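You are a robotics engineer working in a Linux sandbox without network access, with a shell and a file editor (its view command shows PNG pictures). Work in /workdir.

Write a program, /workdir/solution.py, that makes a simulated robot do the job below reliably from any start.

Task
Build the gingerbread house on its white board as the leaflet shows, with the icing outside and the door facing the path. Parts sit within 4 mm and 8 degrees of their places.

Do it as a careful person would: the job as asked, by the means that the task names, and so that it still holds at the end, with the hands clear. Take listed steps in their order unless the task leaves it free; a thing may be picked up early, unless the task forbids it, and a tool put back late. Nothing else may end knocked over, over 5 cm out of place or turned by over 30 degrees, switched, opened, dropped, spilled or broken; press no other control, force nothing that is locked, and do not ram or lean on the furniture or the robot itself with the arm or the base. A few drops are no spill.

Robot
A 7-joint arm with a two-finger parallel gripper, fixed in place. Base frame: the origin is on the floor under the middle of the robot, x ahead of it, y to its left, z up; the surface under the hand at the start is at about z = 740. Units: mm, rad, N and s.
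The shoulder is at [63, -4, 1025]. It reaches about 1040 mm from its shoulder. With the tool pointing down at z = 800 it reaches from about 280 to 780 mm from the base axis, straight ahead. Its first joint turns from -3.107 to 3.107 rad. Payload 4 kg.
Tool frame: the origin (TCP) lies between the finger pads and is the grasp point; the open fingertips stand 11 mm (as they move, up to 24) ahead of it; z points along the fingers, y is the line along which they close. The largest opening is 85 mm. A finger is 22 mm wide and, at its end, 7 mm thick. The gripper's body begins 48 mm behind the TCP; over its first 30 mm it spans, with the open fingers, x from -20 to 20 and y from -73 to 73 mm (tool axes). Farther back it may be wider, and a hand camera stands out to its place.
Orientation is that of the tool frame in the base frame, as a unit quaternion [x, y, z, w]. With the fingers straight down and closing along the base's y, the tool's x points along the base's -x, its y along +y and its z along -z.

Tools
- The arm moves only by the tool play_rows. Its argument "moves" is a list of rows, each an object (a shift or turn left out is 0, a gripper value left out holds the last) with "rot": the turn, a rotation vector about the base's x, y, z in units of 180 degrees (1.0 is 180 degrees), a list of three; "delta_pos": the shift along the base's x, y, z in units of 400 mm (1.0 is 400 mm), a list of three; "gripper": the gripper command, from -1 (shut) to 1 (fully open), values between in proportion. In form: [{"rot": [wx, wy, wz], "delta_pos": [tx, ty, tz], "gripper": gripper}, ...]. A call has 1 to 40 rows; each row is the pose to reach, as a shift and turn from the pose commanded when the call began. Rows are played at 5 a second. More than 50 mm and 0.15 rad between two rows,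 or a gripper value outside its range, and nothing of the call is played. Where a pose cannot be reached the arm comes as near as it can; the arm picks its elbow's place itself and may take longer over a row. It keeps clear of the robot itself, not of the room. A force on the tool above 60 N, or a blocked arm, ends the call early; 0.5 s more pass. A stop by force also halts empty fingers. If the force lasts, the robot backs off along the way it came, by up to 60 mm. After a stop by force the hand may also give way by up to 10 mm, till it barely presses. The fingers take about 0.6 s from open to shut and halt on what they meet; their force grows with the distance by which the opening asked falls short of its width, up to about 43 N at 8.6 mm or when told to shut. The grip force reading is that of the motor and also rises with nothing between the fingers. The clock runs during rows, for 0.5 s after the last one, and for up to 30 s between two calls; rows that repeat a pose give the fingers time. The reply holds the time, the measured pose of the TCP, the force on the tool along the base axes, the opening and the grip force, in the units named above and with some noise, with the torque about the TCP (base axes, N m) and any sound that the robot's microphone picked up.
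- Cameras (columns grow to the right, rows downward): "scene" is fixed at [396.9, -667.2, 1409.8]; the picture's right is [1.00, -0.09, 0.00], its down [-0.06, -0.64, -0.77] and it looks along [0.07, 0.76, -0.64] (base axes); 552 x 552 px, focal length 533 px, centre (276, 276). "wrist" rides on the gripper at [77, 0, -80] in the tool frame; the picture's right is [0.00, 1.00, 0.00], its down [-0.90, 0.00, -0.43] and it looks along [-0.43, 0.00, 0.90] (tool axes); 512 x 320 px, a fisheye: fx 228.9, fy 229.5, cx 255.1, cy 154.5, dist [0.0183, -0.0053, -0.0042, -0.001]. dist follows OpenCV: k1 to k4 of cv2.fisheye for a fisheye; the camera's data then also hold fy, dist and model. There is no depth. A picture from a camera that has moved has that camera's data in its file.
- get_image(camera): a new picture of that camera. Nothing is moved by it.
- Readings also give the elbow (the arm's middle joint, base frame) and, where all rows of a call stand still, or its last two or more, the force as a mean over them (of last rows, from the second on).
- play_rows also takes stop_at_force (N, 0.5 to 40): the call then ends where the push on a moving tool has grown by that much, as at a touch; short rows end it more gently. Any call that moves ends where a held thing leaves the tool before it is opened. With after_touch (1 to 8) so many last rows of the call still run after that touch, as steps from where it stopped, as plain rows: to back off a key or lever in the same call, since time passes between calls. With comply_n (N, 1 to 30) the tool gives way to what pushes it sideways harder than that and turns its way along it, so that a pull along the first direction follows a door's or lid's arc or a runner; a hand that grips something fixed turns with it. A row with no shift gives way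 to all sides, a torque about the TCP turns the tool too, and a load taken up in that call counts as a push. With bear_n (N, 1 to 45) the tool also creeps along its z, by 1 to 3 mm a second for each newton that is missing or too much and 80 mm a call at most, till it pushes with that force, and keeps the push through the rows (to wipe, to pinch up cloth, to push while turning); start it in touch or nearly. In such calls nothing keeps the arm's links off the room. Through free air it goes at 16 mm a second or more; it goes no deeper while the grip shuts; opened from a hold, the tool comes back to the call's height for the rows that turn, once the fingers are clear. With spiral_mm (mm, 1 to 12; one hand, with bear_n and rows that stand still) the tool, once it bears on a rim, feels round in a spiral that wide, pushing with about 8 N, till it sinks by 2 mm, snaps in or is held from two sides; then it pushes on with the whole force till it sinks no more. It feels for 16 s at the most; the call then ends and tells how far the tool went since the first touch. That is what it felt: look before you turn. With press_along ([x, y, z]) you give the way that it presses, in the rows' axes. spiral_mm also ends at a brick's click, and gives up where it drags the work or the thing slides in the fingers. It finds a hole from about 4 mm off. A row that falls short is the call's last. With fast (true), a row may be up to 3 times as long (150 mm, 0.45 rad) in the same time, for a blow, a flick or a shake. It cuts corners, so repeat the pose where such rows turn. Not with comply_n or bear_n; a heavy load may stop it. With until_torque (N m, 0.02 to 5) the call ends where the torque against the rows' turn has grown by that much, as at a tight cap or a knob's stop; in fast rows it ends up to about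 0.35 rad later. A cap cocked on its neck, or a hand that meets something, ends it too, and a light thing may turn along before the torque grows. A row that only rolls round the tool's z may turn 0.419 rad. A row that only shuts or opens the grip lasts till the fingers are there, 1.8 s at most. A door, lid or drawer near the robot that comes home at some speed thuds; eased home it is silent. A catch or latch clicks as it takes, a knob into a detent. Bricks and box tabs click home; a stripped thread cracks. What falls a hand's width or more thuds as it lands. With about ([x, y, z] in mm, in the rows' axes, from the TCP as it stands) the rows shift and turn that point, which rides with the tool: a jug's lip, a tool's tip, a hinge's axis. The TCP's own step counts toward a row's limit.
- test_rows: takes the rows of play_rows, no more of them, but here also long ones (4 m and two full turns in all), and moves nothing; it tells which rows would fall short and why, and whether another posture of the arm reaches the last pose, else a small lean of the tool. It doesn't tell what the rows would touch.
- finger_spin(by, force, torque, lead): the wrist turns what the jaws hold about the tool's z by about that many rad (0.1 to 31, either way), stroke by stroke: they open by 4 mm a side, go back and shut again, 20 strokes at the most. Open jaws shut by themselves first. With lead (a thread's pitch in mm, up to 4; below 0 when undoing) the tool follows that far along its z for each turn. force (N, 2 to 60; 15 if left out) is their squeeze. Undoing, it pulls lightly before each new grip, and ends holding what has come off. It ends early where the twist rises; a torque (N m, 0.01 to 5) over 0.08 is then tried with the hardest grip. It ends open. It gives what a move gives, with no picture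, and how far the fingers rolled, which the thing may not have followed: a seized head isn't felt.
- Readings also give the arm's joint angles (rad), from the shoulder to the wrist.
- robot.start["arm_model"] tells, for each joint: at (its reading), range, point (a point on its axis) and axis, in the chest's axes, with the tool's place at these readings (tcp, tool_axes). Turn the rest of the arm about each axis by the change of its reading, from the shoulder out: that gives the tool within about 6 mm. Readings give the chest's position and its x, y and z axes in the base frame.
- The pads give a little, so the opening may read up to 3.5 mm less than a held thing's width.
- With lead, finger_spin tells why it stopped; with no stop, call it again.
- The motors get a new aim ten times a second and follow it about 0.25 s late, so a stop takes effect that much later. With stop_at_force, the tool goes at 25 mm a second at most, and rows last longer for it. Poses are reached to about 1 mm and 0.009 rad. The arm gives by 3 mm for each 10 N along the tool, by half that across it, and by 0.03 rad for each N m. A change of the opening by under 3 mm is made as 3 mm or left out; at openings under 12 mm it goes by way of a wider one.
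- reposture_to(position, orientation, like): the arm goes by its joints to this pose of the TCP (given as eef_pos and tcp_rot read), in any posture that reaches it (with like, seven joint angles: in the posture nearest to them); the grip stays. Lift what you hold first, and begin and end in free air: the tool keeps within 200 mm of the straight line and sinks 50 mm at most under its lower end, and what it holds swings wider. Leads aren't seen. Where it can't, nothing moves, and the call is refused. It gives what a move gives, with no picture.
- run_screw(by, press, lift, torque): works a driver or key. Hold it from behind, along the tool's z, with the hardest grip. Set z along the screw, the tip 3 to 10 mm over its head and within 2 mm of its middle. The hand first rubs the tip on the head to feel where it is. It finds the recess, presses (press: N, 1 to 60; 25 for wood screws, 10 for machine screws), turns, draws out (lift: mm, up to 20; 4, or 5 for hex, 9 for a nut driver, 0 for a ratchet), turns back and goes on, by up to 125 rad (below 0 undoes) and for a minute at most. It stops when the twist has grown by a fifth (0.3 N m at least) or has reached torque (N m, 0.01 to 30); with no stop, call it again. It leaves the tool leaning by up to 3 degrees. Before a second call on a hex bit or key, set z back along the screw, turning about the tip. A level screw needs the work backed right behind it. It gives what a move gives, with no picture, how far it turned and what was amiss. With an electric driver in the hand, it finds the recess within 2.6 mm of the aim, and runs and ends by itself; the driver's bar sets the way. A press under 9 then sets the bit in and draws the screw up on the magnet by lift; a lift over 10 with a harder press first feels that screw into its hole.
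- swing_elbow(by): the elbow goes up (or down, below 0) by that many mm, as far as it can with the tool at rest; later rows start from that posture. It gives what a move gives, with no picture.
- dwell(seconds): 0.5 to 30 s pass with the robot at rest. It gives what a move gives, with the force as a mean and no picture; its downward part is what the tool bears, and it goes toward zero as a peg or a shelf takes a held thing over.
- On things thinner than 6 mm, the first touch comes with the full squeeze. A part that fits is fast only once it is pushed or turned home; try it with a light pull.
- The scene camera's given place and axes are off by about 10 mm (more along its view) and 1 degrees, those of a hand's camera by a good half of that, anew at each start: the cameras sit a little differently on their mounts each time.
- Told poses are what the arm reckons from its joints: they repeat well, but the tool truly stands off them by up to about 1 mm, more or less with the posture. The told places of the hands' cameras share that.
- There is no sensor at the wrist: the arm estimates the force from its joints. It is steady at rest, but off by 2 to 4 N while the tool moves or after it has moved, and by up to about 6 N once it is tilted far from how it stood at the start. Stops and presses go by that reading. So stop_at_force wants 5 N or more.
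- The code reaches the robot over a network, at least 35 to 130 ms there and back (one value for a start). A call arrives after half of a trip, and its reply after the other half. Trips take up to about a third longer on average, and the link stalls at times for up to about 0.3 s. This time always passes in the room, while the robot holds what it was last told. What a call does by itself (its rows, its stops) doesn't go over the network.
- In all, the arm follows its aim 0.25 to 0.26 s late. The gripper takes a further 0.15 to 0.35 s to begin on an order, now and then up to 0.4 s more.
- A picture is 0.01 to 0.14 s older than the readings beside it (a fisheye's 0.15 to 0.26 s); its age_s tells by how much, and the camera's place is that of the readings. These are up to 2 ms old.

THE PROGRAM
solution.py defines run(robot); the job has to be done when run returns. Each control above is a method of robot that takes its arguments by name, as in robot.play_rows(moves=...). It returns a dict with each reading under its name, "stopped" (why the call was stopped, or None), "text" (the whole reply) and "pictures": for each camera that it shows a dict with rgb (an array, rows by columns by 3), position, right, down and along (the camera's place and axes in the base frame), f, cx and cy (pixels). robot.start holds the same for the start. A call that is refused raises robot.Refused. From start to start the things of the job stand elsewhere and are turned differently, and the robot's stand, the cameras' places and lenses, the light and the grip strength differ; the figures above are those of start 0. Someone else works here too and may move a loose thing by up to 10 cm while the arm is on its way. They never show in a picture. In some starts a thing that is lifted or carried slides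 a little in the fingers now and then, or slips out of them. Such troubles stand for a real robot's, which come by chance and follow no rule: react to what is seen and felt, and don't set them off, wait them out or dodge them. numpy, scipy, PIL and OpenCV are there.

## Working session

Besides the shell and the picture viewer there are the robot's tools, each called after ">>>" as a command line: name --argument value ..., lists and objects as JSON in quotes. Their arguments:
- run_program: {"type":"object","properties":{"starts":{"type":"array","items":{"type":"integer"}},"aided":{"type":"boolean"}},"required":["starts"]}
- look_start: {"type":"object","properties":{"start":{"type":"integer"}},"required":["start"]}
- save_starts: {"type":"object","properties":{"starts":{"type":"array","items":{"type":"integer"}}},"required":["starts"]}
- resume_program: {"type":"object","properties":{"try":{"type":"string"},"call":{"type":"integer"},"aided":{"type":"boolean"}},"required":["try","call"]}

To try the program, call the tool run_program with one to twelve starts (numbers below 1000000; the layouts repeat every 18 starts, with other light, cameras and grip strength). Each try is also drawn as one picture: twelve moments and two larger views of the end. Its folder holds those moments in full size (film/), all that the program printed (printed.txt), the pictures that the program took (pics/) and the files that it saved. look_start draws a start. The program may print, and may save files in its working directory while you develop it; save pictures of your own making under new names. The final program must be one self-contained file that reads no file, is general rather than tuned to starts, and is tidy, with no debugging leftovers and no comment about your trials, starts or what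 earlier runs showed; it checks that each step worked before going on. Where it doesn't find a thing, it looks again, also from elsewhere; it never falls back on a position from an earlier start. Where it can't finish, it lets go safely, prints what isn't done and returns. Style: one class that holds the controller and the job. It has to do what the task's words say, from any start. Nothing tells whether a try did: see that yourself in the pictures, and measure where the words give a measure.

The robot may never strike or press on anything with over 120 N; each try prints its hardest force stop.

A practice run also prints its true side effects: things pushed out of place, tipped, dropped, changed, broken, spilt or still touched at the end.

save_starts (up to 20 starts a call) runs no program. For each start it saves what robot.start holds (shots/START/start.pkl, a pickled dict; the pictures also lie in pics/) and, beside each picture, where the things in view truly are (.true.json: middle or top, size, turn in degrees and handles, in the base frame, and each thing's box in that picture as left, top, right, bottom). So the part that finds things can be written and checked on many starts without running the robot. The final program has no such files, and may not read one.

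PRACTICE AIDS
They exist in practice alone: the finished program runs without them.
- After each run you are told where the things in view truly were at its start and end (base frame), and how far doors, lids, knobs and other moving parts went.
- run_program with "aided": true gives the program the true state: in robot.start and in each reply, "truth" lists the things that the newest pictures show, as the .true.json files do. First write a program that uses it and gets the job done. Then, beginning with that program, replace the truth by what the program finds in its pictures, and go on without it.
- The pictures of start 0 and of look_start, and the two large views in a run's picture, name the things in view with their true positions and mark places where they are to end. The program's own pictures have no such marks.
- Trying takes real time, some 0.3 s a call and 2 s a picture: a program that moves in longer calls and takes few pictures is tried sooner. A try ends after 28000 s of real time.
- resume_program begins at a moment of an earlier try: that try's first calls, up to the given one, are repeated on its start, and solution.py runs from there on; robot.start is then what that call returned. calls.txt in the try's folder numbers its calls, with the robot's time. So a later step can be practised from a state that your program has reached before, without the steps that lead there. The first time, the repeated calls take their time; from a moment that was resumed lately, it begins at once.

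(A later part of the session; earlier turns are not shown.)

```bash
cd /workdir && sed -n 330,720p ginger.py
```

```text
        count = int(8 * max(np.linalg.norm(steps[:, :3], axis=1).max() / 32,
                            np.linalg.norm(steps[:, 3:], axis=1).max() / 0.12)) + 1
        poses += list(tool_poses(np.linspace(start, end, count * fineness + 1)[1:]))
        poses.append(poses[-1])
    return poses


def raised(tool, height):
    """A tool pose lifted by some height, and pointed outward where the arm would be too short for that."""
    lifted = pose(z=height) @ tool
    outward = Rotation.from_rotvec(unit(np.cross(wrist_of(tool), VERTICAL)) * np.radians(0.5)).as_matrix()
    for _ in range(80):
        joints = arm_joints(lifted)
        if np.linalg.norm(wrist_of(lifted)) > LONGEST_SPAN or (joints is not None and joints[5] > 1.95):
            lifted[:3, :3] = outward @ lifted[:3, :3]
    return lifted


def ramp(values, low, high):
    return np.clip((values - low) / (high - low), 0, 1)


def likenesses(rgb):
    """For each pixel of a white-balanced picture, how much it looks like each of the colours."""
    red, green, blue = np.moveaxis(np.log(cv2.GaussianBlur(rgb, (0, 0), 0.7) + 0.03), 2, 0)
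    hue, strength = np.degrees(np.arctan2(green - blue, red - green)), np.hypot(red - green, green - blue)
    maps = np.zeros(rgb.shape[:2] + (HIDDEN + 1,), np.float32)
    tinted, grey = ramp(strength, 0.1, 0.25), ramp(strength, 0.3, 0.15)
    woody = ramp(hue, 49, 54) * ramp(strength, 0.68, 0.55)
    maps[..., WOOD] = tinted * woody * ramp(hue, 80, 70)
    maps[..., GINGER] = tinted * (1 - woody) * ramp(hue, 20, 32) * ramp(hue, 70, 60) * ramp(red, -1.2, -0.7)
    maps[..., RED] = ramp(strength, 0.15, 0.4) * ramp(np.abs(hue), 30, 18)
    maps[..., GREEN] = tinted * ramp(hue, 68, 85)
    maps[..., WHITE] = grey * ramp(green, -0.6, -0.2)
    maps[..., BRIGHT] = maps[..., WHITE] * (0.6 + 0.4 * ramp(green, 0.0, 0.12))
    maps[..., DARK] = ramp(cv2.morphologyEx(green, cv2.MORPH_BLACKHAT, np.ones((17, 17))), 0.15, 0.6)
    maps[..., INK] = ramp(green, -0.1, -0.5) * ramp(strength, 0.04, 0.15)
    return maps


def project(picture, points):
    """Pixels of points in the base frame; far outside the picture for those that the lens doesn't see."""
    local = placed(np.linalg.inv(picture.told @ picture.eye.local), points)
    side = np.hypot(local[..., 0], local[..., 1]) + 1e-9
    angle = np.arctan2(side, local[..., 2])
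    if picture.dist is None:
        radius = np.tan(np.minimum(angle, 1.4))
    else:
        radius = np.where(angle > 1.3, 9, angle * np.polyval(picture.dist, angle ** 2))
    return local[..., :2] * (radius / side)[..., None] * picture.focal + picture.centre


def sight(picture, pixels):
    """The camera's place and the rays through some pixels, in the base frame."""
    flat = (pixels - picture.centre) / picture.focal
    radius = np.linalg.norm(flat, axis=1)
    angle = np.arctan(radius)
    for _ in range(0 if picture.dist is None else 4):
        angle = radius / np.polyval(picture.dist, np.minimum(angle, 1.4) ** 2)
    frame = picture.told @ picture.eye.local
    return frame[:3, 3], np.c_[unit(flat) * np.sin(angle)[:, None], np.cos(angle)] @ frame[:3, :3].T


def in_view(picture, pixels, border=3):
    inside = ((pixels >= border) & (pixels <= np.array(picture.rgb.shape[1::-1]) - 1 - border)).all(-1)
    return inside & (picture.dist is None or np.linalg.norm(pixels - picture.centre, axis=-1) < 243)


def sampled(image, pixels):
    """An image's values at a table of pixels."""
    return cv2.remap(image, pixels.astype(np.float32), None, cv2.INTER_CUBIC, borderMode=cv2.BORDER_REPLICATE)


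def near(first, second, distance, angle):
    change = offset(first, second)
    return np.linalg.norm(change[:3]) < distance and np.linalg.norm(change[3:]) < np.radians(angle)


DOWN = pose(pitch=180)
CAMERA = pose(77, 0, -80, roll=-25.48, yaw=90)
ROOF = pose(z=111.15, roll=40) @ pose(y=-44.05)

# The leaflet's steps: the part, its places on the board, and the side step that keeps it off its neighbours.
STEPS = [("window gable", [pose(0, 71.3, yaw=180)], 0),
         ("wall", [pose(51.4, 17.7, yaw=90), pose(-51.4, 17.7, yaw=-90)], 5),
         ("door gable", [pose(0, -35.4)], 6),
         ("roof", [pose(0, 18, yaw=90) @ ROOF, pose(0, 18, yaw=-90) @ ROOF], 0),
         ("chimney", [pose(0, 18, 94.7)], 0),
         ("tree", [pose(98.6, -54.7), pose(-98.6, -54.7)], 0),
         ("stick", [pose(35.9, -79.7, -10), pose(-35.9, -79.7, -10)], 0)]

# How each kind of part is handled, in mm and degrees.
# pivots: grasp points (x, z, price); yaws: ways of gripping; turns: ways of sitting in its place;
# gap, grip: the opening before and while it is held; depth: of the fingertips beyond the grasp point;
# foot: how deep it goes in; hover: how high the hand waits over it; spare: how far it may slide in the fingers;
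# play, slack: spreads of its pose in a slot and in the fingers; upsets: wrong poses that it can rest in;
# rims: grasps for when it lies (z, axis to close along, width, depth); stands: how it can stand on the bare table.
ASKEW = [pose(z=6), pose(7, 0, 6.5, pitch=-8), pose(-7, 0, 6.5, pitch=8)]
PLATE = dict(yaws=(0, 180), turns=(0,), width=7, gap=26, grip=0, depth=12, foot=10, hover=45, spare=12, stands=[],
             play=[0.4, 0.4, 0.2, 0.8, 0.2, 0.3], slack=[0.7, 0.3, 0.3, 0.3, 0.5, 0.3])
GABLE = dict(PLATE, pivots=[(0, 90, 0)], rims=[(91.5, 0, 79.6, 2.3)],
             upsets=[pose(roll=6.8), pose(roll=-6.8)] + ASKEW)
KINDS = {
    "window gable": GABLE,
    "door gable": GABLE,
    "wall": dict(PLATE, gap=22, hover=40, upsets=ASKEW, rims=[(26.5, 2, 73, 2.3)],
                 pivots=[(0, 50, 0), (0, 59, 10), (22, 57, 14), (-22, 57, 14), (33, 57, 20), (-33, 57, 20)],
                 stands=[pose(pitch=90), pose(pitch=-90)]),
    "tree": dict(PLATE, pivots=[(0, 46, 0)], upsets=[pose(z=6)], rims=[(23.3, 0, 36, 2.3)]),
    "roof": dict(pivots=[(0, 19.5, 0)], yaws=range(0, 360, 30), turns=(0,), width=18.4, gap=44, grip=13.5, depth=10,
                 foot=12, hover=35, spare=4, play=[0.8, 0.8, 0.5, 1, 0.5, 0.5], slack=[1.5, 1.5, 1.5, 3, 3, 4],
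                 upsets=[pose(z=6)], rims=[], stands=[pose()]),
    "chimney": dict(pivots=[(0, 48, 0)], yaws=(0, 90, 180, 270), turns=(0, 180), width=19, gap=44, grip=0, depth=10,
                    foot=24, hover=35, spare=6, play=[1, 1.5, 0.5, 2, 2, 3], slack=[1, 0.5, 0.3, 1, 1, 1],
                    upsets=[pose(z=9), pose(z=18)], rims=[(40, 0, 35, 6.5), (40, 1, 18, 10)], stands=[pose()]),
    "stick": dict(pivots=[(0, 61.5, 0)], yaws=range(0, 360, 30), turns=range(0, 360, 30), width=17, gap=40, grip=13,
                  depth=9, foot=10, hover=35, spare=4, play=[0.4, 0.4, 0.2, 1.5, 1.5, 0],
                  slack=[0.4, 0.4, 0.3, 0.4, 0.4, 0], rims=[(36, 0, 11, 5)], stands=[],
                  upsets=[pose(roll=6 + yaw % 60 / 5, yaw=yaw) @ pose(yaw=-yaw) for yaw in range(0, 360, 30)])}


class HouseBuilder:
    """Keeps a model of the table up to date from pictures, and moves the parts to their places."""

    def __init__(self, robot):
        self.robot = robot
        self.hand = SimpleNamespace(name="hand", parent=None, local=None)
        self.pinch = SimpleNamespace(name="pinch", number=None, local=np.eye(4))
        self.eyes = {name: SimpleNamespace(name=name, local=np.eye(4), white=None) for name in ("scene", "wrist")}
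        self.bias, self.opening, self.picture = np.zeros(3), 85.0, None
        self.things, self.origins, self.hand_shapes = [], {}, {}
        self.note(robot.start)
        self.board = self.add("board", board_shape(), BRIGHT, height=20, shifted=False)
        self.rack = self.add("rack", rack_shape(85), WOOD, height=16, shifted=False)
        self.tray = self.add("tray", rack_shape(90), WOOD, height=16)
        self.leaflet = self.add("leaflet", leaflet_shape(), WHITE, height=0)
        self.add("window gable", gable_shape(False), GINGER, self.rack, pose(0, 120))
        self.add("door gable", gable_shape(True), GINGER, self.rack, pose(0, 60))
        for y in (-60, 0):
            self.add("wall", wall_shape(), GINGER, self.rack, pose(0, y))
        for x in (-42, 42):
            self.add("tree", tree_shape(), GINGER, self.rack, pose(x, -120))
        self.roofs = [self.add("roof", roof_shape(), GINGER, height=16) for _ in range(2)]
        self.chimney = self.add("chimney", chimney_shape(), GINGER, height=0)
        for x in (-60, 60):
            self.add("stick", stick_shape(), RED, self.tray, pose(x, 125, -10))
        self.parts = [thing for thing in self.things if thing.name in KINDS]

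    # The model of the table

    def add(self, name, body, colour, parent=None, seat=None, **traits):
        """A thing's pose is local to its parent. A part has a seat there, and an anchor from which it is fitted."""
        thing = SimpleNamespace(name=name, number=len(self.things), shape=body, colour=colour, parent=parent,
                                local=seat, seat=seat, anchor=seat, lost=None, tumbled=False,
                                **traits, **KINDS.get(name, {}))
        self.things.append(thing)
        return thing

    def where(self, thing, picture=None):
        """A thing's pose in the base frame, now or at the time of a picture; None if it isn't known."""
        if thing is None:
            return np.eye(4)
        if thing is self.hand and picture is not None:
            return picture.tool @ np.diag([1, 1 - self.pinch.local[1, 3] / 100, 1, 1])
        frame = self.where(thing.parent, picture)
        return None if frame is None or thing.local is None else frame @ thing.local

    def settle(self, part, holder, seat):
        """Notes that a part rests at a seat of a holder, or of the table."""
        if holder is self.tray and part.name == "roof":
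            holder, seat = None, self.tray.local @ seat
        part.parent, part.local, part.seat, part.anchor = holder, seat, seat, seat

    def misplaced(self, part):
        change = offset(part.seat, part.anchor)
        return change[2] > 3.5 or np.linalg.norm(change[3:5]) > np.radians(3)

    def family(self, thing):
        return [thing] + [kin for other in self.things if other.parent is thing for kin in self.family(other)]

    def held(self):
        return next((part for part in self.parts if part.parent is self.hand), None)

    def hand_at(self, gap, fingers_only=False):
        key = int(round(gap)), fingers_only
        if key not in self.hand_shapes:
            self.hand_shapes[key] = hand_shape(*key)
        return self.hand_shapes[key]

    def obstacles(self, *left_out):
        return np.vstack([np.zeros((0, 3))] + [
            placed(self.where(thing), thing.shape.cloud) for thing in self.things
            if self.where(thing) is not None and thing.parent is not self.hand and thing not in left_out])

    def clearance(self, part):
        """How far a loose part is from the table or the nearest other thing, negative if it is inside."""
        points = placed(part.local, part.shape.cloud)
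        return min(points[:, 2].min() - TABLE,
                   *(gap_to(thing.shape, placed(np.linalg.inv(self.where(thing)), points)) for thing in self.things
                     if thing is not part and self.where(thing) is not None))

    def bodies(self, tool, gap, load):
        return [(self.hand_at(gap), tool)] + ([(load.shape, tool @ load.local)] if load else [])

    def underside(self, tool, gap, load):
        return min(placed(frame, body.corners)[:, 2].min() for body, frame in self.bodies(tool, gap, load))

    def room(self, tool, points, gap, load=None):
        """The least distance of the hand, and of a part that it holds, from the table and the points."""
        return min(self.underside(tool, gap, load) - TABLE,
                   *(gap_to(body, placed(np.linalg.inv(frame), points)) for body, frame in self.bodies(tool, gap, load)))

    # Seeing

    def look(self, camera="wrist"):
        return self.develop(camera, self.robot.get_image(camera=camera)["pictures"][camera])

    def develop(self, camera, data):
        told = pose(*data["position"])
        told[:3, :3] = Rotation.from_matrix(np.array([data["right"], data["down"], data["along"]]).T).as_matrix()
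        if camera == "wrist":
            tool = told @ np.linalg.inv(CAMERA)
            self.bias += 0.4 * (tool - self.hand.local)[:3, 3]
            self.hand.local = tool
        picture = SimpleNamespace(
            eye=self.eyes[camera], told=told, tool=self.hand.local, gap=self.reply["finger_gap"],
            rgb=np.asarray(data["rgb"], np.float32), centre=np.array([data["cx"], data["cy"]]),
            focal=np.array([data["f"], data.get("fy", data["f"])]),
            dist=np.r_[np.array(data["dist"])[::-1], 1] if "dist" in data else None)
        if picture.eye.white is None:
            pixels = project(picture, np.array(box(np.arange(380, 760, 8), np.arange(-300, 440, 8), [TABLE])))
            colours = sampled(picture.rgb, pixels[in_view(picture, pixels)][None])[0]
            picture.eye.white = np.median(colours[colours[:, 2] >= np.median(colours[:, 2])], axis=0)
        picture.rgb = picture.rgb / picture.eye.white
        picture.maps = likenesses(picture.rgb)
        return picture

    def expect(self, picture, pixels, only=None):
        """What some pixels should show: distance, colour, surface normal and the thing's number."""
        origin, rays = sight(picture, pixels)
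        distance = (TABLE - origin[2]) / np.minimum(rays[:, 2], -1e-3)
        colour, owner = np.full(len(rays), PLAIN), np.full(len(rays), -1)
        normal = np.tile(VERTICAL, (len(rays), 1))
        bodies = [(thing.number, thing.shape, self.where(thing, picture)) for thing in only or self.things]
        if only is None:
            bodies.append((-1, self.hand_at(picture.gap, picture.eye.name == "wrist"), picture.tool))
        for number, body, frame in bodies:
            if frame is not None:
                inverse = np.linalg.inv(frame)
                hit = cast(body, placed(inverse, origin), rays @ inverse[:3, :3].T)
                nearer = hit[0] < distance
                distance[nearer], colour[nearer], owner[nearer] = hit[0][nearer], hit[1][nearer], number
                normal[nearer] = hit[2][nearer] @ frame[:3, :3].T
        return SimpleNamespace(distance=distance, colour=colour, normal=normal, owner=owner,
                               points=origin + rays * distance[:, None])

    def marks(self, picture, things, reach):
        """Dots on the things' visible edges and icing lines, each with the picture's answer across it."""
        dots, owners, icing = [], [], []
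        for thing in things:
            frame, own = self.where(thing, picture), np.vstack([thing.shape.edges, thing.shape.icing])
            dots.append(np.c_[placed(frame, own[:, :3]), own[:, 3:] @ frame[:3, :3].T])
            owners += [thing.number] * len(own)
            icing += [False] * len(thing.shape.edges) + [True] * len(thing.shape.icing)
        dots, owners, icing = np.vstack(dots), np.array(owners), np.array(icing)
        pixels = project(picture, dots[:, :3])
        dots, owners, icing, pixels = (a[in_view(picture, pixels, 5)] for a in (dots, owners, icing, pixels))
        along = (project(picture, dots[:, :3] + dots[:, 3:] * 0.01) - pixels) / 0.01
        across = unit(along)[:, ::-1] * [1, -1]
        rays = dots[:, :3] - (picture.told @ picture.eye.local)[:3, 3]
        distance = np.linalg.norm(rays, axis=1)
        grain = distance / picture.focal[0]
        seen = self.expect(picture, np.vstack([pixels + across * s for s in (-1.3, -0.02, 0.02, 1.3)]))
        depth, colour, normal = (np.array(np.split(a, 4)) for a in (seen.distance, seen.colour, seen.normal))
        same = colour[:-1] == colour[1:]
        even = same & ((normal[:-1] * normal[1:]).sum(2) > 0.85)
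        border, crease = same[0] & ~same[1] & same[2], even[0] & same[1] & ~even[1] & even[2] & ~icing
        facing = np.abs((normal[1] * unit(rays)).sum(1)) > 0.3
        keep = np.flatnonzero(
            (np.abs(depth[1:3] - distance).min(0) < np.where(icing, 3, 1)) & (colour != HIDDEN).all(0)
            & (np.linalg.norm(along, axis=1) * grain > 0.25) & np.where(icing, facing, border | crease))
        if not len(keep):
            return None
        faint = (np.isin(colour[1:3], (WHITE, PLAIN, BRIGHT)).all(0) & ~icing
                 & ((colour[1:3] == WHITE).any(0) | crease))
        points, owners, icing, pixels, across, grain, crease, faint = (
            a[keep] for a in (dots[:, :3], owners, icing, pixels, across, grain, crease, faint))
        steps = np.arange(-reach - 3, reach + 3.01, 0.5)
        line = pixels[:, None] + across[:, None] * steps[:, None]
        profile = sum(sampled(picture.rgb, line + across[:, None, ::-1] * [s, -s]) for s in (-0.8, 0, 0.8)) / 3
        slope = gaussian_filter1d(profile, 1.4, axis=1, order=1) * 2
        contrast = unit(TINTS[colour[2, keep]] - TINTS[colour[1, keep]])
        answer = np.where(crease[:, None], np.linalg.norm(slope, axis=2), (slope * contrast[:, None]).sum(2))
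        halves = np.clip(2.4 / grain, 2, 6).astype(int)
        for half in set(halves[icing]):
            lines = icing & (halves == half)
            rise = gaussian_filter1d(profile[lines, :, 2], half / 2, order=1) * 2
            answer[lines] = np.sqrt(np.roll(rise, half, 1).clip(0) * np.roll(-rise, -half, 1).clip(0))
        answer = (answer.clip(0) * in_view(picture, line, 1))[:, 4:-4]
        before, top, after = answer[:, :-2], answer[:, 1:-1], answer[:, 2:]
        peak = (top > before) & (top >= after) & (top > 0.015)
        return SimpleNamespace(
            picture=picture, points=points, owners=owners, pixels=pixels, across=across, icing=icing,
            trust=np.where(faint, 0.15, np.where(crease, 0.3, 1.0)), leeway=np.maximum(1, 0.6 / grain),
            spot=steps[5:-5] + 0.25 * (before - after) / np.where(peak, before - 2 * top + after, -1),
            merit=peak * top ** 3 / (top ** 2 + 0.04 ** 2) / (answer.max(1, keepdims=True) + 1e-9))

    def levers(self, marks, item):
        """How far each mark moves across itself, in pixels, for a step in each freedom of a thing or camera."""
        pull = np.stack([((project(marks.picture, marks.points + 0.01 * axis) - marks.pixels) * marks.across).sum(1)
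                         for axis in np.eye(3)], 1) / 0.01
        if item is self.pinch:
            frame = marks.picture.tool
            sign = (marks.owners == self.held().number) * ((frame[:3, 3] - marks.points) @ frame[:3, 1]) / 100
        elif item.name in self.eyes:
            frame, sign = marks.picture.told @ item.local, np.full(len(pull), -1.0 * (marks.picture.eye is item))
        else:
            frame = self.where(item, marks.picture)
            sign = 1.0 * np.isin(marks.owners, [kin.number for kin in self.family(item)])
        turn = np.cross(marks.points - frame[:3, 3], pull)
        return np.c_[pull @ frame[:3, :3], turn @ frame[:3, :3]] * sign[:, None]

    def fit(self, pictures, free, reaches=(6, 3, 2)):
        """Moves things and cameras till their edges meet those in the pictures.

        Each entry of free is a thing or camera with the spreads of its six freedoms, in mm and degrees.
        Returns, for each, the share of its marks that was met; 0 where too few are in view.
        """
        spreads = np.concatenate([np.r_[spread[:3], np.radians(spread[3:])] for _, spread in free]) + 1e-6
        origins = [item.local for item, _ in free]
        numbers = {kin.number for item, _ in free for kin in self.family(item) if item.name not in self.eyes}
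        if free[0][0].name in self.eyes:
            numbers |= {thing.number for thing in self.things if thing is not self.leaflet}
        things = [thing for thing in self.things if thing.number in numbers and self.where(thing) is not None]
        for reach in reaches:
            found = [marks for marks in (self.marks(picture, things, reach) for picture in pictures) if marks]
            if not found:
                return [0.0] * len(free)
            levers = np.block([[self.levers(marks, item) for item, _ in free] for marks in found]) * spreads
            spot, merit, trust, leeway = (np.concatenate([getattr(marks, key) for marks in found])
                                          for key in ("spot", "merit", "trust", "leeway"))
            drift = np.concatenate([offset(origin, item.local) for origin, (item, _) in zip(origins, free)]) / spreads
            change = np.zeros(len(spreads))
            for width in np.geomspace(reach * 0.7, max(0.45, reach / 6), 10):
                share = merit * np.exp(-0.5 * ((spot - (levers @ change)[:, None]) / width) ** 2)
                share /= share.sum(1, keepdims=True) + 0.15
                weight = share.sum(1) * trust / max(width, 0.6) ** 2
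                aim = (share * spot).sum(1) / (share.sum(1) + 1e-9)
                change = np.linalg.solve(levers.T @ (levers * weight[:, None]) + np.eye(len(spreads)),
                                         levers.T @ (weight * aim) - drift)
            for (item, _), step in zip(free, (change * spreads).reshape(-1, 6)):
                item.local = item.local @ nudge(step)
        met = (merit * (np.abs(spot - (levers @ change)[:, None]) < leeway[:, None])).max(1) > 0.2
        return [met @ (trust * own) / max(trust @ own, 15) for own in levers.reshape(len(met), -1, 6).any(2).T]

    def probe(self, picture, thing, alone):
        """Points that should show the thing's colours, or lie just beside it, with their colours and weights."""
        family = self.family(thing)
        points = np.vstack([placed(self.where(kin, picture), kin.shape.probes[::1 if kin is thing else 3])
                            for kin in family])
        pixels = project(picture, points)
        seen = self.expect(picture, pixels, family if alone else None)
        own = np.isin(seen.owner, [kin.number for kin in family])
        beside = ~own & (seen.colour != thing.colour) & (thing.colour != WHITE)
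        keep = (own | beside) & (seen.colour != HIDDEN) & (alone | in_view(picture, pixels))
        points, colours = np.where(own[:, None], seen.points, points)[keep], np.where(own, seen.colour, PLAIN)[keep]
        weights = np.bincount(colours, minlength=1)[colours] ** -0.5
        return points, colours, weights / (weights.sum() + 1e-9)

    def colour_maps(self, picture, thing):
        maps = picture.maps.copy()
        maps[..., PLAIN] = (1 - maps[..., thing.colour]) * (0.5 + 0.5 * maps[..., [WHITE, WOOD]].max(2))
        return maps

    def likeness(self, picture, thing):
        """How well the picture's colours bear out where the thing is thought to be, from 0 to 1."""
        points, colours, weights = self.probe(picture, thing, False)
        column, row = project(picture, points).round().astype(int).T
        return self.colour_maps(picture, thing)[row, column, colours] @ weights * min((colours != PLAIN).sum() / 40, 1)

    def unexplained(self, picture, thing):
        """Colour maps in which to look for a thing, with what the other things account for toned down."""
        before, thing.local = thing.local, None
        maps = self.colour_maps(picture, thing)
        grid = np.stack(np.meshgrid(np.arange(0, maps.shape[1], 2.0), np.arange(0, maps.shape[0], 2.0)), -1)
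        seen = self.expect(picture, grid.reshape(-1, 2))
        known = np.where(thing.tumbled & (seen.owner == self.leaflet.number), INK, seen.colour).reshape(grid.shape[:2])
        known = np.where(in_view(picture, grid, 0), known, HIDDEN).repeat(2, 0).repeat(2, 1)
        for colour in (GINGER, RED, INK, WOOD):
            taken = np.isin(known, (GINGER, RED, INK, WOOD) if colour == INK else (colour, INK))
            maps[cv2.dilate(taken.astype(np.uint8), np.ones((3, 3))) > 0, colour] *= 0.3
```

```bash
cd /workdir && sed -n 720,1110p ginger.py
```

```text
            maps[cv2.dilate(taken.astype(np.uint8), np.ones((3, 3))) > 0, colour] *= 0.3
        maps[known == HIDDEN] = 0.35
        thing.local = before
        return maps

    def candidates(self, picture, maps, thing, rest, centre, span, count):
        """The poses, within a span of a centre, at which the thing best fits the picture's colours."""
        cell = np.clip(thing.shape.radius / 35, 2.5, 4)
        inner = (np.array(span) / cell).astype(int)
        border = int((thing.shape.radius + np.linalg.norm(thing.shape.centre) + 20) / cell)
        xs, ys = (centre[k] + cell * np.arange(-inner[k] - border, inner[k] + border + 1) for k in (0, 1))
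        pixels, layers, found, apart = {}, {}, [], max(12, thing.shape.radius / 6)
        yaws = (-130, -50) if thing is self.leaflet else (0, 360)
        for yaw in np.arange(*yaws, min(np.degrees(11 / thing.shape.radius), 15)):
            thing.local = pose(centre[0], centre[1], yaw=yaw) @ rest
            score = np.zeros(2 * inner + 1, np.float32)
            for point, colour, weight in zip(*self.probe(picture, thing, True)):
                storey = round((point[2] - rest[2, 3]) / (2 * cell))
                if storey not in pixels:
                    plane = np.stack(np.broadcast_arrays(xs[:, None], ys, rest[2, 3] + storey * 2 * cell), -1)
                    pixels[storey] = project(picture, plane).astype(np.float32)
                if (storey, colour) not in layers:
                    layers[storey, colour] = cv2.GaussianBlur(cv2.remap(
                        maps[..., colour], pixels[storey], None, cv2.INTER_LINEAR, borderValue=0.35), (0, 0), 0.6)
                i, j = np.clip(((point[:2] - centre[:2]) / cell).round().astype(int) + border, 0, 2 * border)
                score += np.float32(weight) * layers[storey, colour][i:i + score.shape[0], j:j + score.shape[1]]
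            for _ in range(3):
                i, j = np.unravel_index(score.argmax(), score.shape)
                found.append((score[i, j], pose(xs[i + border], ys[j + border], yaw=yaw) @ rest))
                score[max(i - 8, 0):i + 9, max(j - 8, 0):j + 9] = 0
        best = []
        for _, frame in sorted(found, key=lambda entry: -entry[0]):
            if len(best) < count and not any(near(frame, other, apart, 23) for other in best):
                best.append(frame)
        return best

    def spread(self, thing):
        """How far a loose thing may be from where it is thought to be: it gets moved along what it rests on."""
        if thing.tumbled:
            up = np.abs(thing.local[2, :3])
            return np.r_[0.5 + 6 * np.sqrt(1.001 - up ** 2), 0.2 + 5 * up]
        return SPREADS.get(thing.name, [8, 8, 1, 0.1, 0.1, 5])

    def support(self, pictures, part, others):
        """The share of a part's marks that the pictures bear out, of those that would tell other poses from its own."""
        motions, met, total = np.array([offset(part.anchor, other) for other in others]).T, 0, 0
        for marks in filter(None, (self.marks(picture, [part], 2) for picture in pictures)):
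            weight = marks.trust * np.minimum((self.levers(marks, part) @ motions / 4) ** 2, 1).mean(1)
            met += weight @ (marks.merit * np.exp(-0.5 * (marks.spot / marks.leeway[:, None] / 0.8) ** 2)).max(1)
            total += weight.sum()
        return met / (total + 1) if total > (2 if part.parent is self.hand else 7) else np.nan

    def choose(self, pictures, part, others, spread, *extra):
        """Moves a part's anchor to one of some other poses, if the pictures clearly speak for that."""
        trials, before = [], [item.local for item, _ in extra]
        for start in [part.anchor] + others:
            part.local = start
            self.fit(pictures, [(part, np.hypot(spread, ASTRAY) if trials else spread), *extra],
                     (7, 4, 2) if part.name == "roof" else (5, 3, 2))
            trials.append((self.support(pictures, part, others), part.local))
            for (item, _), local in zip(extra, before):
                item.local = local
            if not trials[0][0] < 0.6:
                break
        share, local = max(trials, key=lambda trial: np.nan_to_num(trial[0]))
        moved = share > max(trials[0][0] + 0.2, 0.42) and np.isfinite(trials[0][0])
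        moved |= part.parent is self.hand and share > 0.55 and np.linalg.norm(offset(part.anchor, local)[[0, 2]]) > 2.5
        self.say("choose", part, [trial[0] for trial in trials], moved, offset(part.anchor, local))
        part.local = part.anchor = local if moved else part.anchor

    def review(self, pictures, part):
        """Finds how a part stands in its seat: it may lean, or not be right down."""
        self.choose(pictures, part, [part.seat @ upset for upset in [np.eye(4)] + part.upsets], part.play)
        if rise(part.seat, part.anchor) < -1.5:
            part.local = part.anchor = part.seat

    def present(self, part):
        """Tells whether the last picture, and one from the side, show a part at its seat."""
        pictures = [self.picture] + self.side_view()
        for other in self.family(part.parent)[1:]:
            self.review(pictures, other)
        share, likeness = self.fit([self.picture], [(part, part.play)], (5, 3, 2))[0], self.likeness(self.picture, part)
        self.say("present", part, share, likeness, offset(part.seat, part.local))
        points, colours, _ = self.probe(self.picture, part, False)
        column, row = project(self.picture, points[colours == RED]).round().astype(int).T
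        part.local = part.anchor
        if share + likeness > 1 and (part.name != "stick" or self.picture.maps[row, column, RED].sum() > 20):
            part.lost = None
        return part.lost is None

    def track(self, picture, thing, side=()):
        """Refines the pose of a loose thing and its parts; if the picture doesn't show it there, says so."""
        family = self.family(thing)
        before = [(kin.local, kin.anchor) for kin in family]
        if thing.name not in KINDS:
            thing.local = levelled(thing.local, (thing.local[2, 3] + TABLE + thing.height) / 2)
        share = self.fit([picture, *side], [(thing, self.spread(thing))], (8, 4, 2))[0]
        for part in family[1:] if share > 0.3 else []:
            anchor = part.anchor
            if self.misplaced(part) or self.support([picture], part, [part.seat @ upset for upset in part.upsets]) < 0.35:
                self.review([picture], part)
            if part.anchor is not anchor:
                share = self.fit([picture], [(thing, self.spread(thing))], (4, 2))[0]
        likeness = self.likeness(picture, thing)
        self.say("track", thing, share, likeness, offset(before[0][0], thing.local))
        if (share > 0.5 or likeness > 0.93) and likeness > 0.35 and share + likeness > 1.05:
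            return True
        for kin, poses in zip(family, before):
            kin.local, kin.anchor = poses
        return False

    def side_view(self):
        """A picture of the scene camera, lined up with the things on the table; none if that fails."""
        picture, eye = self.look("scene"), self.eyes["scene"]
        for spread, reaches in (([2, 2, 2, 0.1, 0.1, 0.1], (3, 2)), ([10, 10, 15, 1, 1, 1], (24, 14, 8, 4, 2, 2))):
            share = self.fit([picture], [(eye, spread)], reaches)[0]
            self.say("side", share, eye.local)
            if share > 0.62:
                return [picture]
            eye.local = np.eye(4)
        return []

    def check_hold(self, part):
        """Finds how a part lies in the fingers; it may have slid, and swung if it is held off its middle."""
        fall, spread = unit(-self.picture.tool[2, :3] * [1, 0, 1]), np.array(part.grasp.slack)
        self.pinch.local = pose(y=0.33 * max(self.reply["gripper_force"], 0) ** (2 / 3))
        pinch, pads = (self.pinch, [0, 1, 0, 0, 0, 0]), part.grasp.pads
        if part.lifted:
            lever = np.cross(placed(part.anchor, part.shape.centre) - pads[:3, 3], fall)[1]
            slides = [pose(*fall * length) @ pads @ pose(pitch=turn) @ np.linalg.inv(pads) @ part.anchor
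                      for length in (4, 8, 13, 19, 26) for turn in {0, 7 * np.sign(lever) * (abs(lever) > 15)}]
            before = np.linalg.inv(pads) @ part.anchor
            self.choose([self.picture] + self.side_view(), part, slides, spread + 0.5 * (spread > 0), pinch)
            slide = offset(pads, part.anchor @ np.linalg.inv(before))
            part.local = part.anchor = pads @ nudge(slide * (1 if part.name == "roof" else FLAT_SLIDE)) @ before
            spread[:3] = np.hypot(spread[:3] / 2, 1.5 * fall @ part.anchor[:3, :3])
        self.fit([self.picture], [(part, spread), pinch], (7, 4, 2) if part.name == "roof" else (5, 3, 2))

    def check(self, loose):
        """Takes a picture; tells whether a held part is still held, and a loose thing still in its place."""
        self.picture, part = self.look(), self.held()
        if part and self.reply["finger_gap"] < part.grasp.width - 3.3:
            self.say("dropped", part)
            part.lost = placed(self.where(part), part.shape.centre)
            part.parent = part.local = None
            return False
        found = loose is None or self.track(self.picture, loose, self.side_view() if loose.tumbled else [])
        if part:
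            self.check_hold(part)
        return found

    def search(self, picture, thing, centre, span, doubt=1):
        """Looks for a loose thing in a picture, and puts it at the best place if that is sure."""
        before, trials, maps = thing.local, [], self.unexplained(picture, thing)
        for frame in self.candidates(picture, maps, thing, pose(z=TABLE + thing.height), centre, span, 6):
            thing.local, spread = frame, self.spread(thing)
            spread[2] = max(spread[2], doubt)
            share = self.fit([picture], [(thing, spread)], (7, 4, 2))[0]
            points, colours, weights = self.probe(picture, thing, True)
            column, row = np.clip(project(picture, points).round().astype(int), 0, np.array(maps.shape[1::-1]) - 1).T
            likeness = np.where(in_view(picture, project(picture, points)), maps[row, column, colours], 0.35) @ weights
            trials.append((share, likeness, thing.local))
        share, likeness, frame = max(trials, key=lambda trial: trial[0] + trial[1])
        self.say("search", thing, share, likeness, frame)
        sure = min(share - SURE.get(thing.name, 0.6), likeness - 0.45) > max(0.6 - likeness, 0)
        thing.local = frame if sure else before
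        return sure

    def say(self, *words):
        pass

    def hidden(self, part, camera):
        """The share of a part that other things hide from a camera."""
        points, behind = placed(self.where(part), part.shape.probes[::10]), False
        for thing in self.things:
            if thing is not part and self.where(thing) is not None:
                ends = placed(np.linalg.inv(self.where(thing)), np.vstack([camera[:3, 3], points]))
                behind |= cast(thing.shape, ends[0], ends[1:] - ends[0])[0] < 1
        return np.mean(behind)

    def viewpoint(self, spot, height, roll=None, subject=None):
        """Takes the wrist camera to where it sees a spot on the table, and a part there, from some height."""
        options, roll = [], self.reply["joint angles"][6] if roll is None else roll
        for yaw, tilt in itertools.product(range(0, 360, 15), (0, -15, -30, 15)):
            tool = pose(yaw=yaw) @ pose(pitch=tilt) @ DOWN
            camera = tool @ CAMERA
            tool[:3, 3] = np.r_[spot[:2], TABLE] + camera[:3, 2] * height / camera[2, 2] - camera[:3, 3]
            if np.isfinite(strain(tool)) and (self.leaflet.local is not None or tool[0, 3] < 640):
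                price = strain(tool) + 15 * abs(arm_joints(tool)[6] - roll) + abs(tilt + 10) / 2
                options.append((price + (150 * self.hidden(subject, tool @ CAMERA) if subject else 0), tool))
        points = self.obstacles()
        for _, tool in sorted(options, key=lambda option: option[0]):
            if self.room(tool, points, self.reply["finger_gap"], self.held()) > 30:
                return self.travel(tool)
        return False

    def find(self, thing, doubt=1):
        """Looks for a loose thing that isn't where it was thought to be: near there first, then all over."""
        if thing.tumbled:
            return self.rummage(thing, placed(thing.local, thing.shape.centre))
        stack = [other for other in self.roofs + [self.tray]
                 if other.parent is None and other.local is not None and not other.tumbled]

        def views():
            if thing.local is not None:
                yield thing.local[:2, 3], 330
            yield from ((np.array(spot), 400) for spot in SURVEY)
            before = thing.local
            if self.search(self.look("scene"), thing, np.array(SURVEY[0]), (350, 550), 12):
                spot, thing.local = thing.local[:2, 3], before
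                yield from ((spot, height) for height in (330, 250))

        for spot, height in views():
            self.viewpoint(spot, height)
            picture = self.look()
            group = [other for other in stack if other is thing or not self.track(picture, other)] if thing in stack else []
            if thing in self.search_all(picture, group or [thing], spot, doubt):
                return picture
            if thing.local is not None and self.track(picture, thing):
                return picture
        if thing.name in KINDS and thing.local is not None:
            return self.rummage(thing, thing.local[:3, 3])
        raise RuntimeError(f"the {thing.name} is nowhere to be seen")

    def rummage(self, part, lost):
        """Looks for a part that may lie in any way, from two sides: where it was lost, and then elsewhere."""
        part.parent, part.tumbled = None, True
        for spot in [lost[:2]] + [np.array(spot) for spot in SURVEY]:
            part.local, roll = None, np.copysign(1.1, self.reply["joint angles"][6])
            pictures = [self.look() for side in (1, -1) if self.viewpoint(spot, 290, roll * side)]
            for holder in (self.board, self.rack, self.tray) if pictures else ():
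                self.track(pictures[-1], holder)
            if pictures and self.search_tumbled(pictures, self.side_view(), part, spot):
                return pictures[-1]
        raise RuntimeError(f"the {part.name} has fallen and is nowhere to be seen")

    def search_tumbled(self, pictures, side, part, spot):
        """Looks for a part in every attitude, and puts it at the pose that all the pictures bear out, if any."""
        turns = [pose(roll=roll) @ pose(yaw=spin) for roll in range(0, 181, 30)
                 for spin in np.arange(0, 360, 360 / max(4 * round(3 * np.sin(np.radians(roll))), 1))
                 if spin == 0 or part.name != "stick"]
        trials, freedom = [], np.r_[np.ones(5), part.name != "stick"]
        for picture in pictures:
            others, guesses = [other for other in pictures + side if other is not picture], []
            maps = self.unexplained(picture, part)
            for rest in [resting(part.shape, turn, TABLE + 8) for turn in turns]:
                for part.local in self.candidates(picture, maps, part, rest, spot, (150, 150), 5):
                    share = self.fit([picture], [(part, 8 * freedom)], (6, 3, 2))[0]
                    guesses.append((share + self.likeness(picture, part), part.local))
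            for _, part.local in sorted(guesses, key=lambda guess: -guess[0])[:12]:
                ray = unit(placed(part.local, part.shape.centre) - (picture.told @ picture.eye.local)[:3, 3])
                depths = []
                for part.local in [pose(*ray * step) @ part.local for step in range(-70, 41, 5)]:
                    depths.append((sum(self.likeness(other, part) for other in others), part.local))
                part.local = max(depths, key=lambda entry: entry[0])[1]
                share = self.fit(pictures + side, [(part, 12 * freedom)], (10, 7, 4, 3, 2))[0]
                likeness = np.mean([self.likeness(other, part) for other in pictures])
                self.say("guess", part, share, likeness, self.clearance(part), part.local)
                if share > 0.7 and share + likeness > 1.5 and -4 < self.clearance(part) < 5:
                    trials.append((share + likeness, part.local))
        part.local = max(trials, key=lambda trial: trial[0])[1] if trials else None
        if trials:
            part.local = max([part.local, part.local @ pose(yaw=180)], key=lambda way: self.iced(pictures, part, way))
        self.say("tumbled", part, part.local, sorted(trial[0] for trial in trials)[-6:])
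        return bool(trials)

    def iced(self, pictures, part, frame):
        """How clearly the pictures show a loose part's icing where some pose has it; below 0 if it isn't there."""
        part.local, evidence = frame, 0
        for marks in filter(None, (self.marks(picture, [part], 2) for picture in pictures)):
            met = (marks.merit * (np.abs(marks.spot) < marks.leeway[:, None])).max(1) > 0.2
            evidence += (met[marks.icing] - 0.45).sum()
        self.say("iced", part, frame, evidence)
        return evidence

    def search_all(self, picture, things, spot, doubt):
        """Looks for things that may have been moved together, and returns those that were found."""
        before = [thing.local for thing in things]
        for thing in things:
            thing.local = None
        found = [thing for thing in things if self.search(picture, thing, spot, (280, 280), doubt)]
        for thing, local in zip(things, before):
            if thing.local is None:
                thing.local = local
        return found

    def calibrate(self, overview):
        """Finds how the wrist camera really sits, from views of the board with the hand turned about."""
        eye = self.eyes["wrist"]
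        for _ in range(4):
            pictures, middle = [overview], self.board.local[:2, 3]
            self.board.local = levelled(self.board.local, TABLE + self.board.height)
            side = np.sign(self.reply["joint angles"][6])
            for height, roll, shift in ((270, 1.8, (-30, 50)), (230, 0, (-60, 0)), (230, -1.8, (-30, -50))):
                if not self.viewpoint(middle + shift, height, roll * side):
                    continue
                pictures.append(self.look())
                others, self.things = self.things, [self.board]
                self.fit(pictures, [(eye, [5, 5, 8, 0.7, 0.7, 0.7]), (self.board, [10, 10, 0, 0, 0, 3])],
                         (20, 12, 6, 3, 2))
                shares = [self.fit([picture], [(eye, [0] * 6)], (2,))[0] for picture in pictures]
                self.things = others
                self.say("calibrate", eye, shares, eye.local, self.board.local)
                if min(shares) < 0.65:
                    break
            else:
                if len(pictures) > 2:
                    return pictures
            eye.local = np.eye(4)
            overview = self.find(self.board, 12)
        raise RuntimeError("the wrist camera's views of the board don't agree")

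    def survey(self):
        """Finds the board and the leaflet, calibrates the wrist camera, and then finds all the rest."""
        self.develop("wrist", self.robot.start["pictures"]["wrist"])
        self.eyes["wrist"].white = None
        overview = self.find(self.board, 12)
        if not self.search(overview, self.leaflet, np.array([820, 100]), (150, 300), 12):
            self.find(self.leaflet, 12)
        pictures = self.calibrate(overview)
        self.fit(pictures, [(self.leaflet, self.spread(self.leaflet))], (8, 4, 2))
        loose = self.roofs + [self.tray, self.chimney, self.rack]
        for spot in SURVEY[1:]:
            if self.viewpoint(spot, 400):
                pictures.append(self.look())
                for thing in loose:
                    if thing.local is None and (thing is self.rack) == (spot is SURVEY[2]):
                        self.search(pictures[-1], thing, np.array(spot), (330, 260))
        for thing in loose:
            if thing.local is None:
                pictures.append(self.find(thing))
        eye = self.eyes["wrist"]
        self.fit(pictures, [(eye, [2, 2, 2, 0.4, 0.4, 0.4])]
                 + [(thing, self.spread(thing)) for thing in loose + [self.board]], (4, 3, 2))
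        self.say("survey", eye.local)

    # Moving

    def note(self, reply):
        self.reply = reply
        self.hand.local = pose(*reply["eef_pos"] + self.bias)
        self.hand.local[:3, :3] = Rotation.from_quat(reply["tcp_rot"]).as_matrix()

    def play(self, poses, **guard):
        """Takes the tool through some poses; tells whether it got to the last one without a stop.

        A guarded move that ends bearing on something takes its push off again.
        """
        arrived = True
        for first in range(0, len(poses), 40):
            here, batch = self.hand.local, poses[first:first + 40]
            rows = [{"delta_pos": ((goal[:3, 3] - here[:3, 3]) / 400).tolist(),
                     "rot": (Rotation.from_matrix(goal[:3, :3] @ here[:3, :3].T).as_rotvec() / np.pi).tolist(),
                     "gripper": 2 * self.opening / 85 - 1} for goal in batch]
            self.note(self.robot.play_rows(moves=rows, **guard))
            lag = offset(self.hand.local, batch[-1])
            if self.reply["stopped"] or not near(self.hand.local, batch[-1], 8, 3):
                self.say("short", self.reply["stopped"], self.reply["force"], lag)
                arrived = False
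            if guard and not self.reply["stopped"] and np.linalg.norm(lag[:3]) > 2:
                self.say("relax", self.reply["force"], lag)
                self.play([self.hand.local @ nudge(-lag)] * 3)
            if not arrived:
                break
        return arrived

    def move(self, goal, step=20, **guard):
        return self.play(straight(self.hand.local, goal, step) + [goal], **guard)

    def set_opening(self, opening):
        if opening != self.opening:
            self.opening = opening
            self.play([self.hand.local] * 6)

    def route(self, goal):
        """A clear way to a tool pose, high enough for things that get moved: across, and then down."""
        start, points, gap, load = self.hand.local, self.obstacles(), self.reply["finger_gap"], self.held()
        ends = [(tool[:3, 3], self.room(tool, points, gap, load)) for tool in (start, goal)]
        floor = self.obstacles(self.leaflet)[:, 2].max(initial=TABLE) + 10
        if np.linalg.norm((goal - start)[:2, 3]) < 60:
            floor = TABLE

        def clear(poses, margin, growth):
            return all(self.room(tool, points, gap, load)
                       > min([margin] + [room - 2 + growth * np.linalg.norm(tool[:3, 3] - end) for end, room in ends])
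                       for tool in poses[::4] + poses)

        def lifts(tool):
            found = []
            for lifted in [tool] + [raised(tool, height) for height in range(30, 241, 30)]:
                if found and (arm_joints(lifted) is None or not clear(straight(found[-1], lifted, 10), 3, 0)):
```

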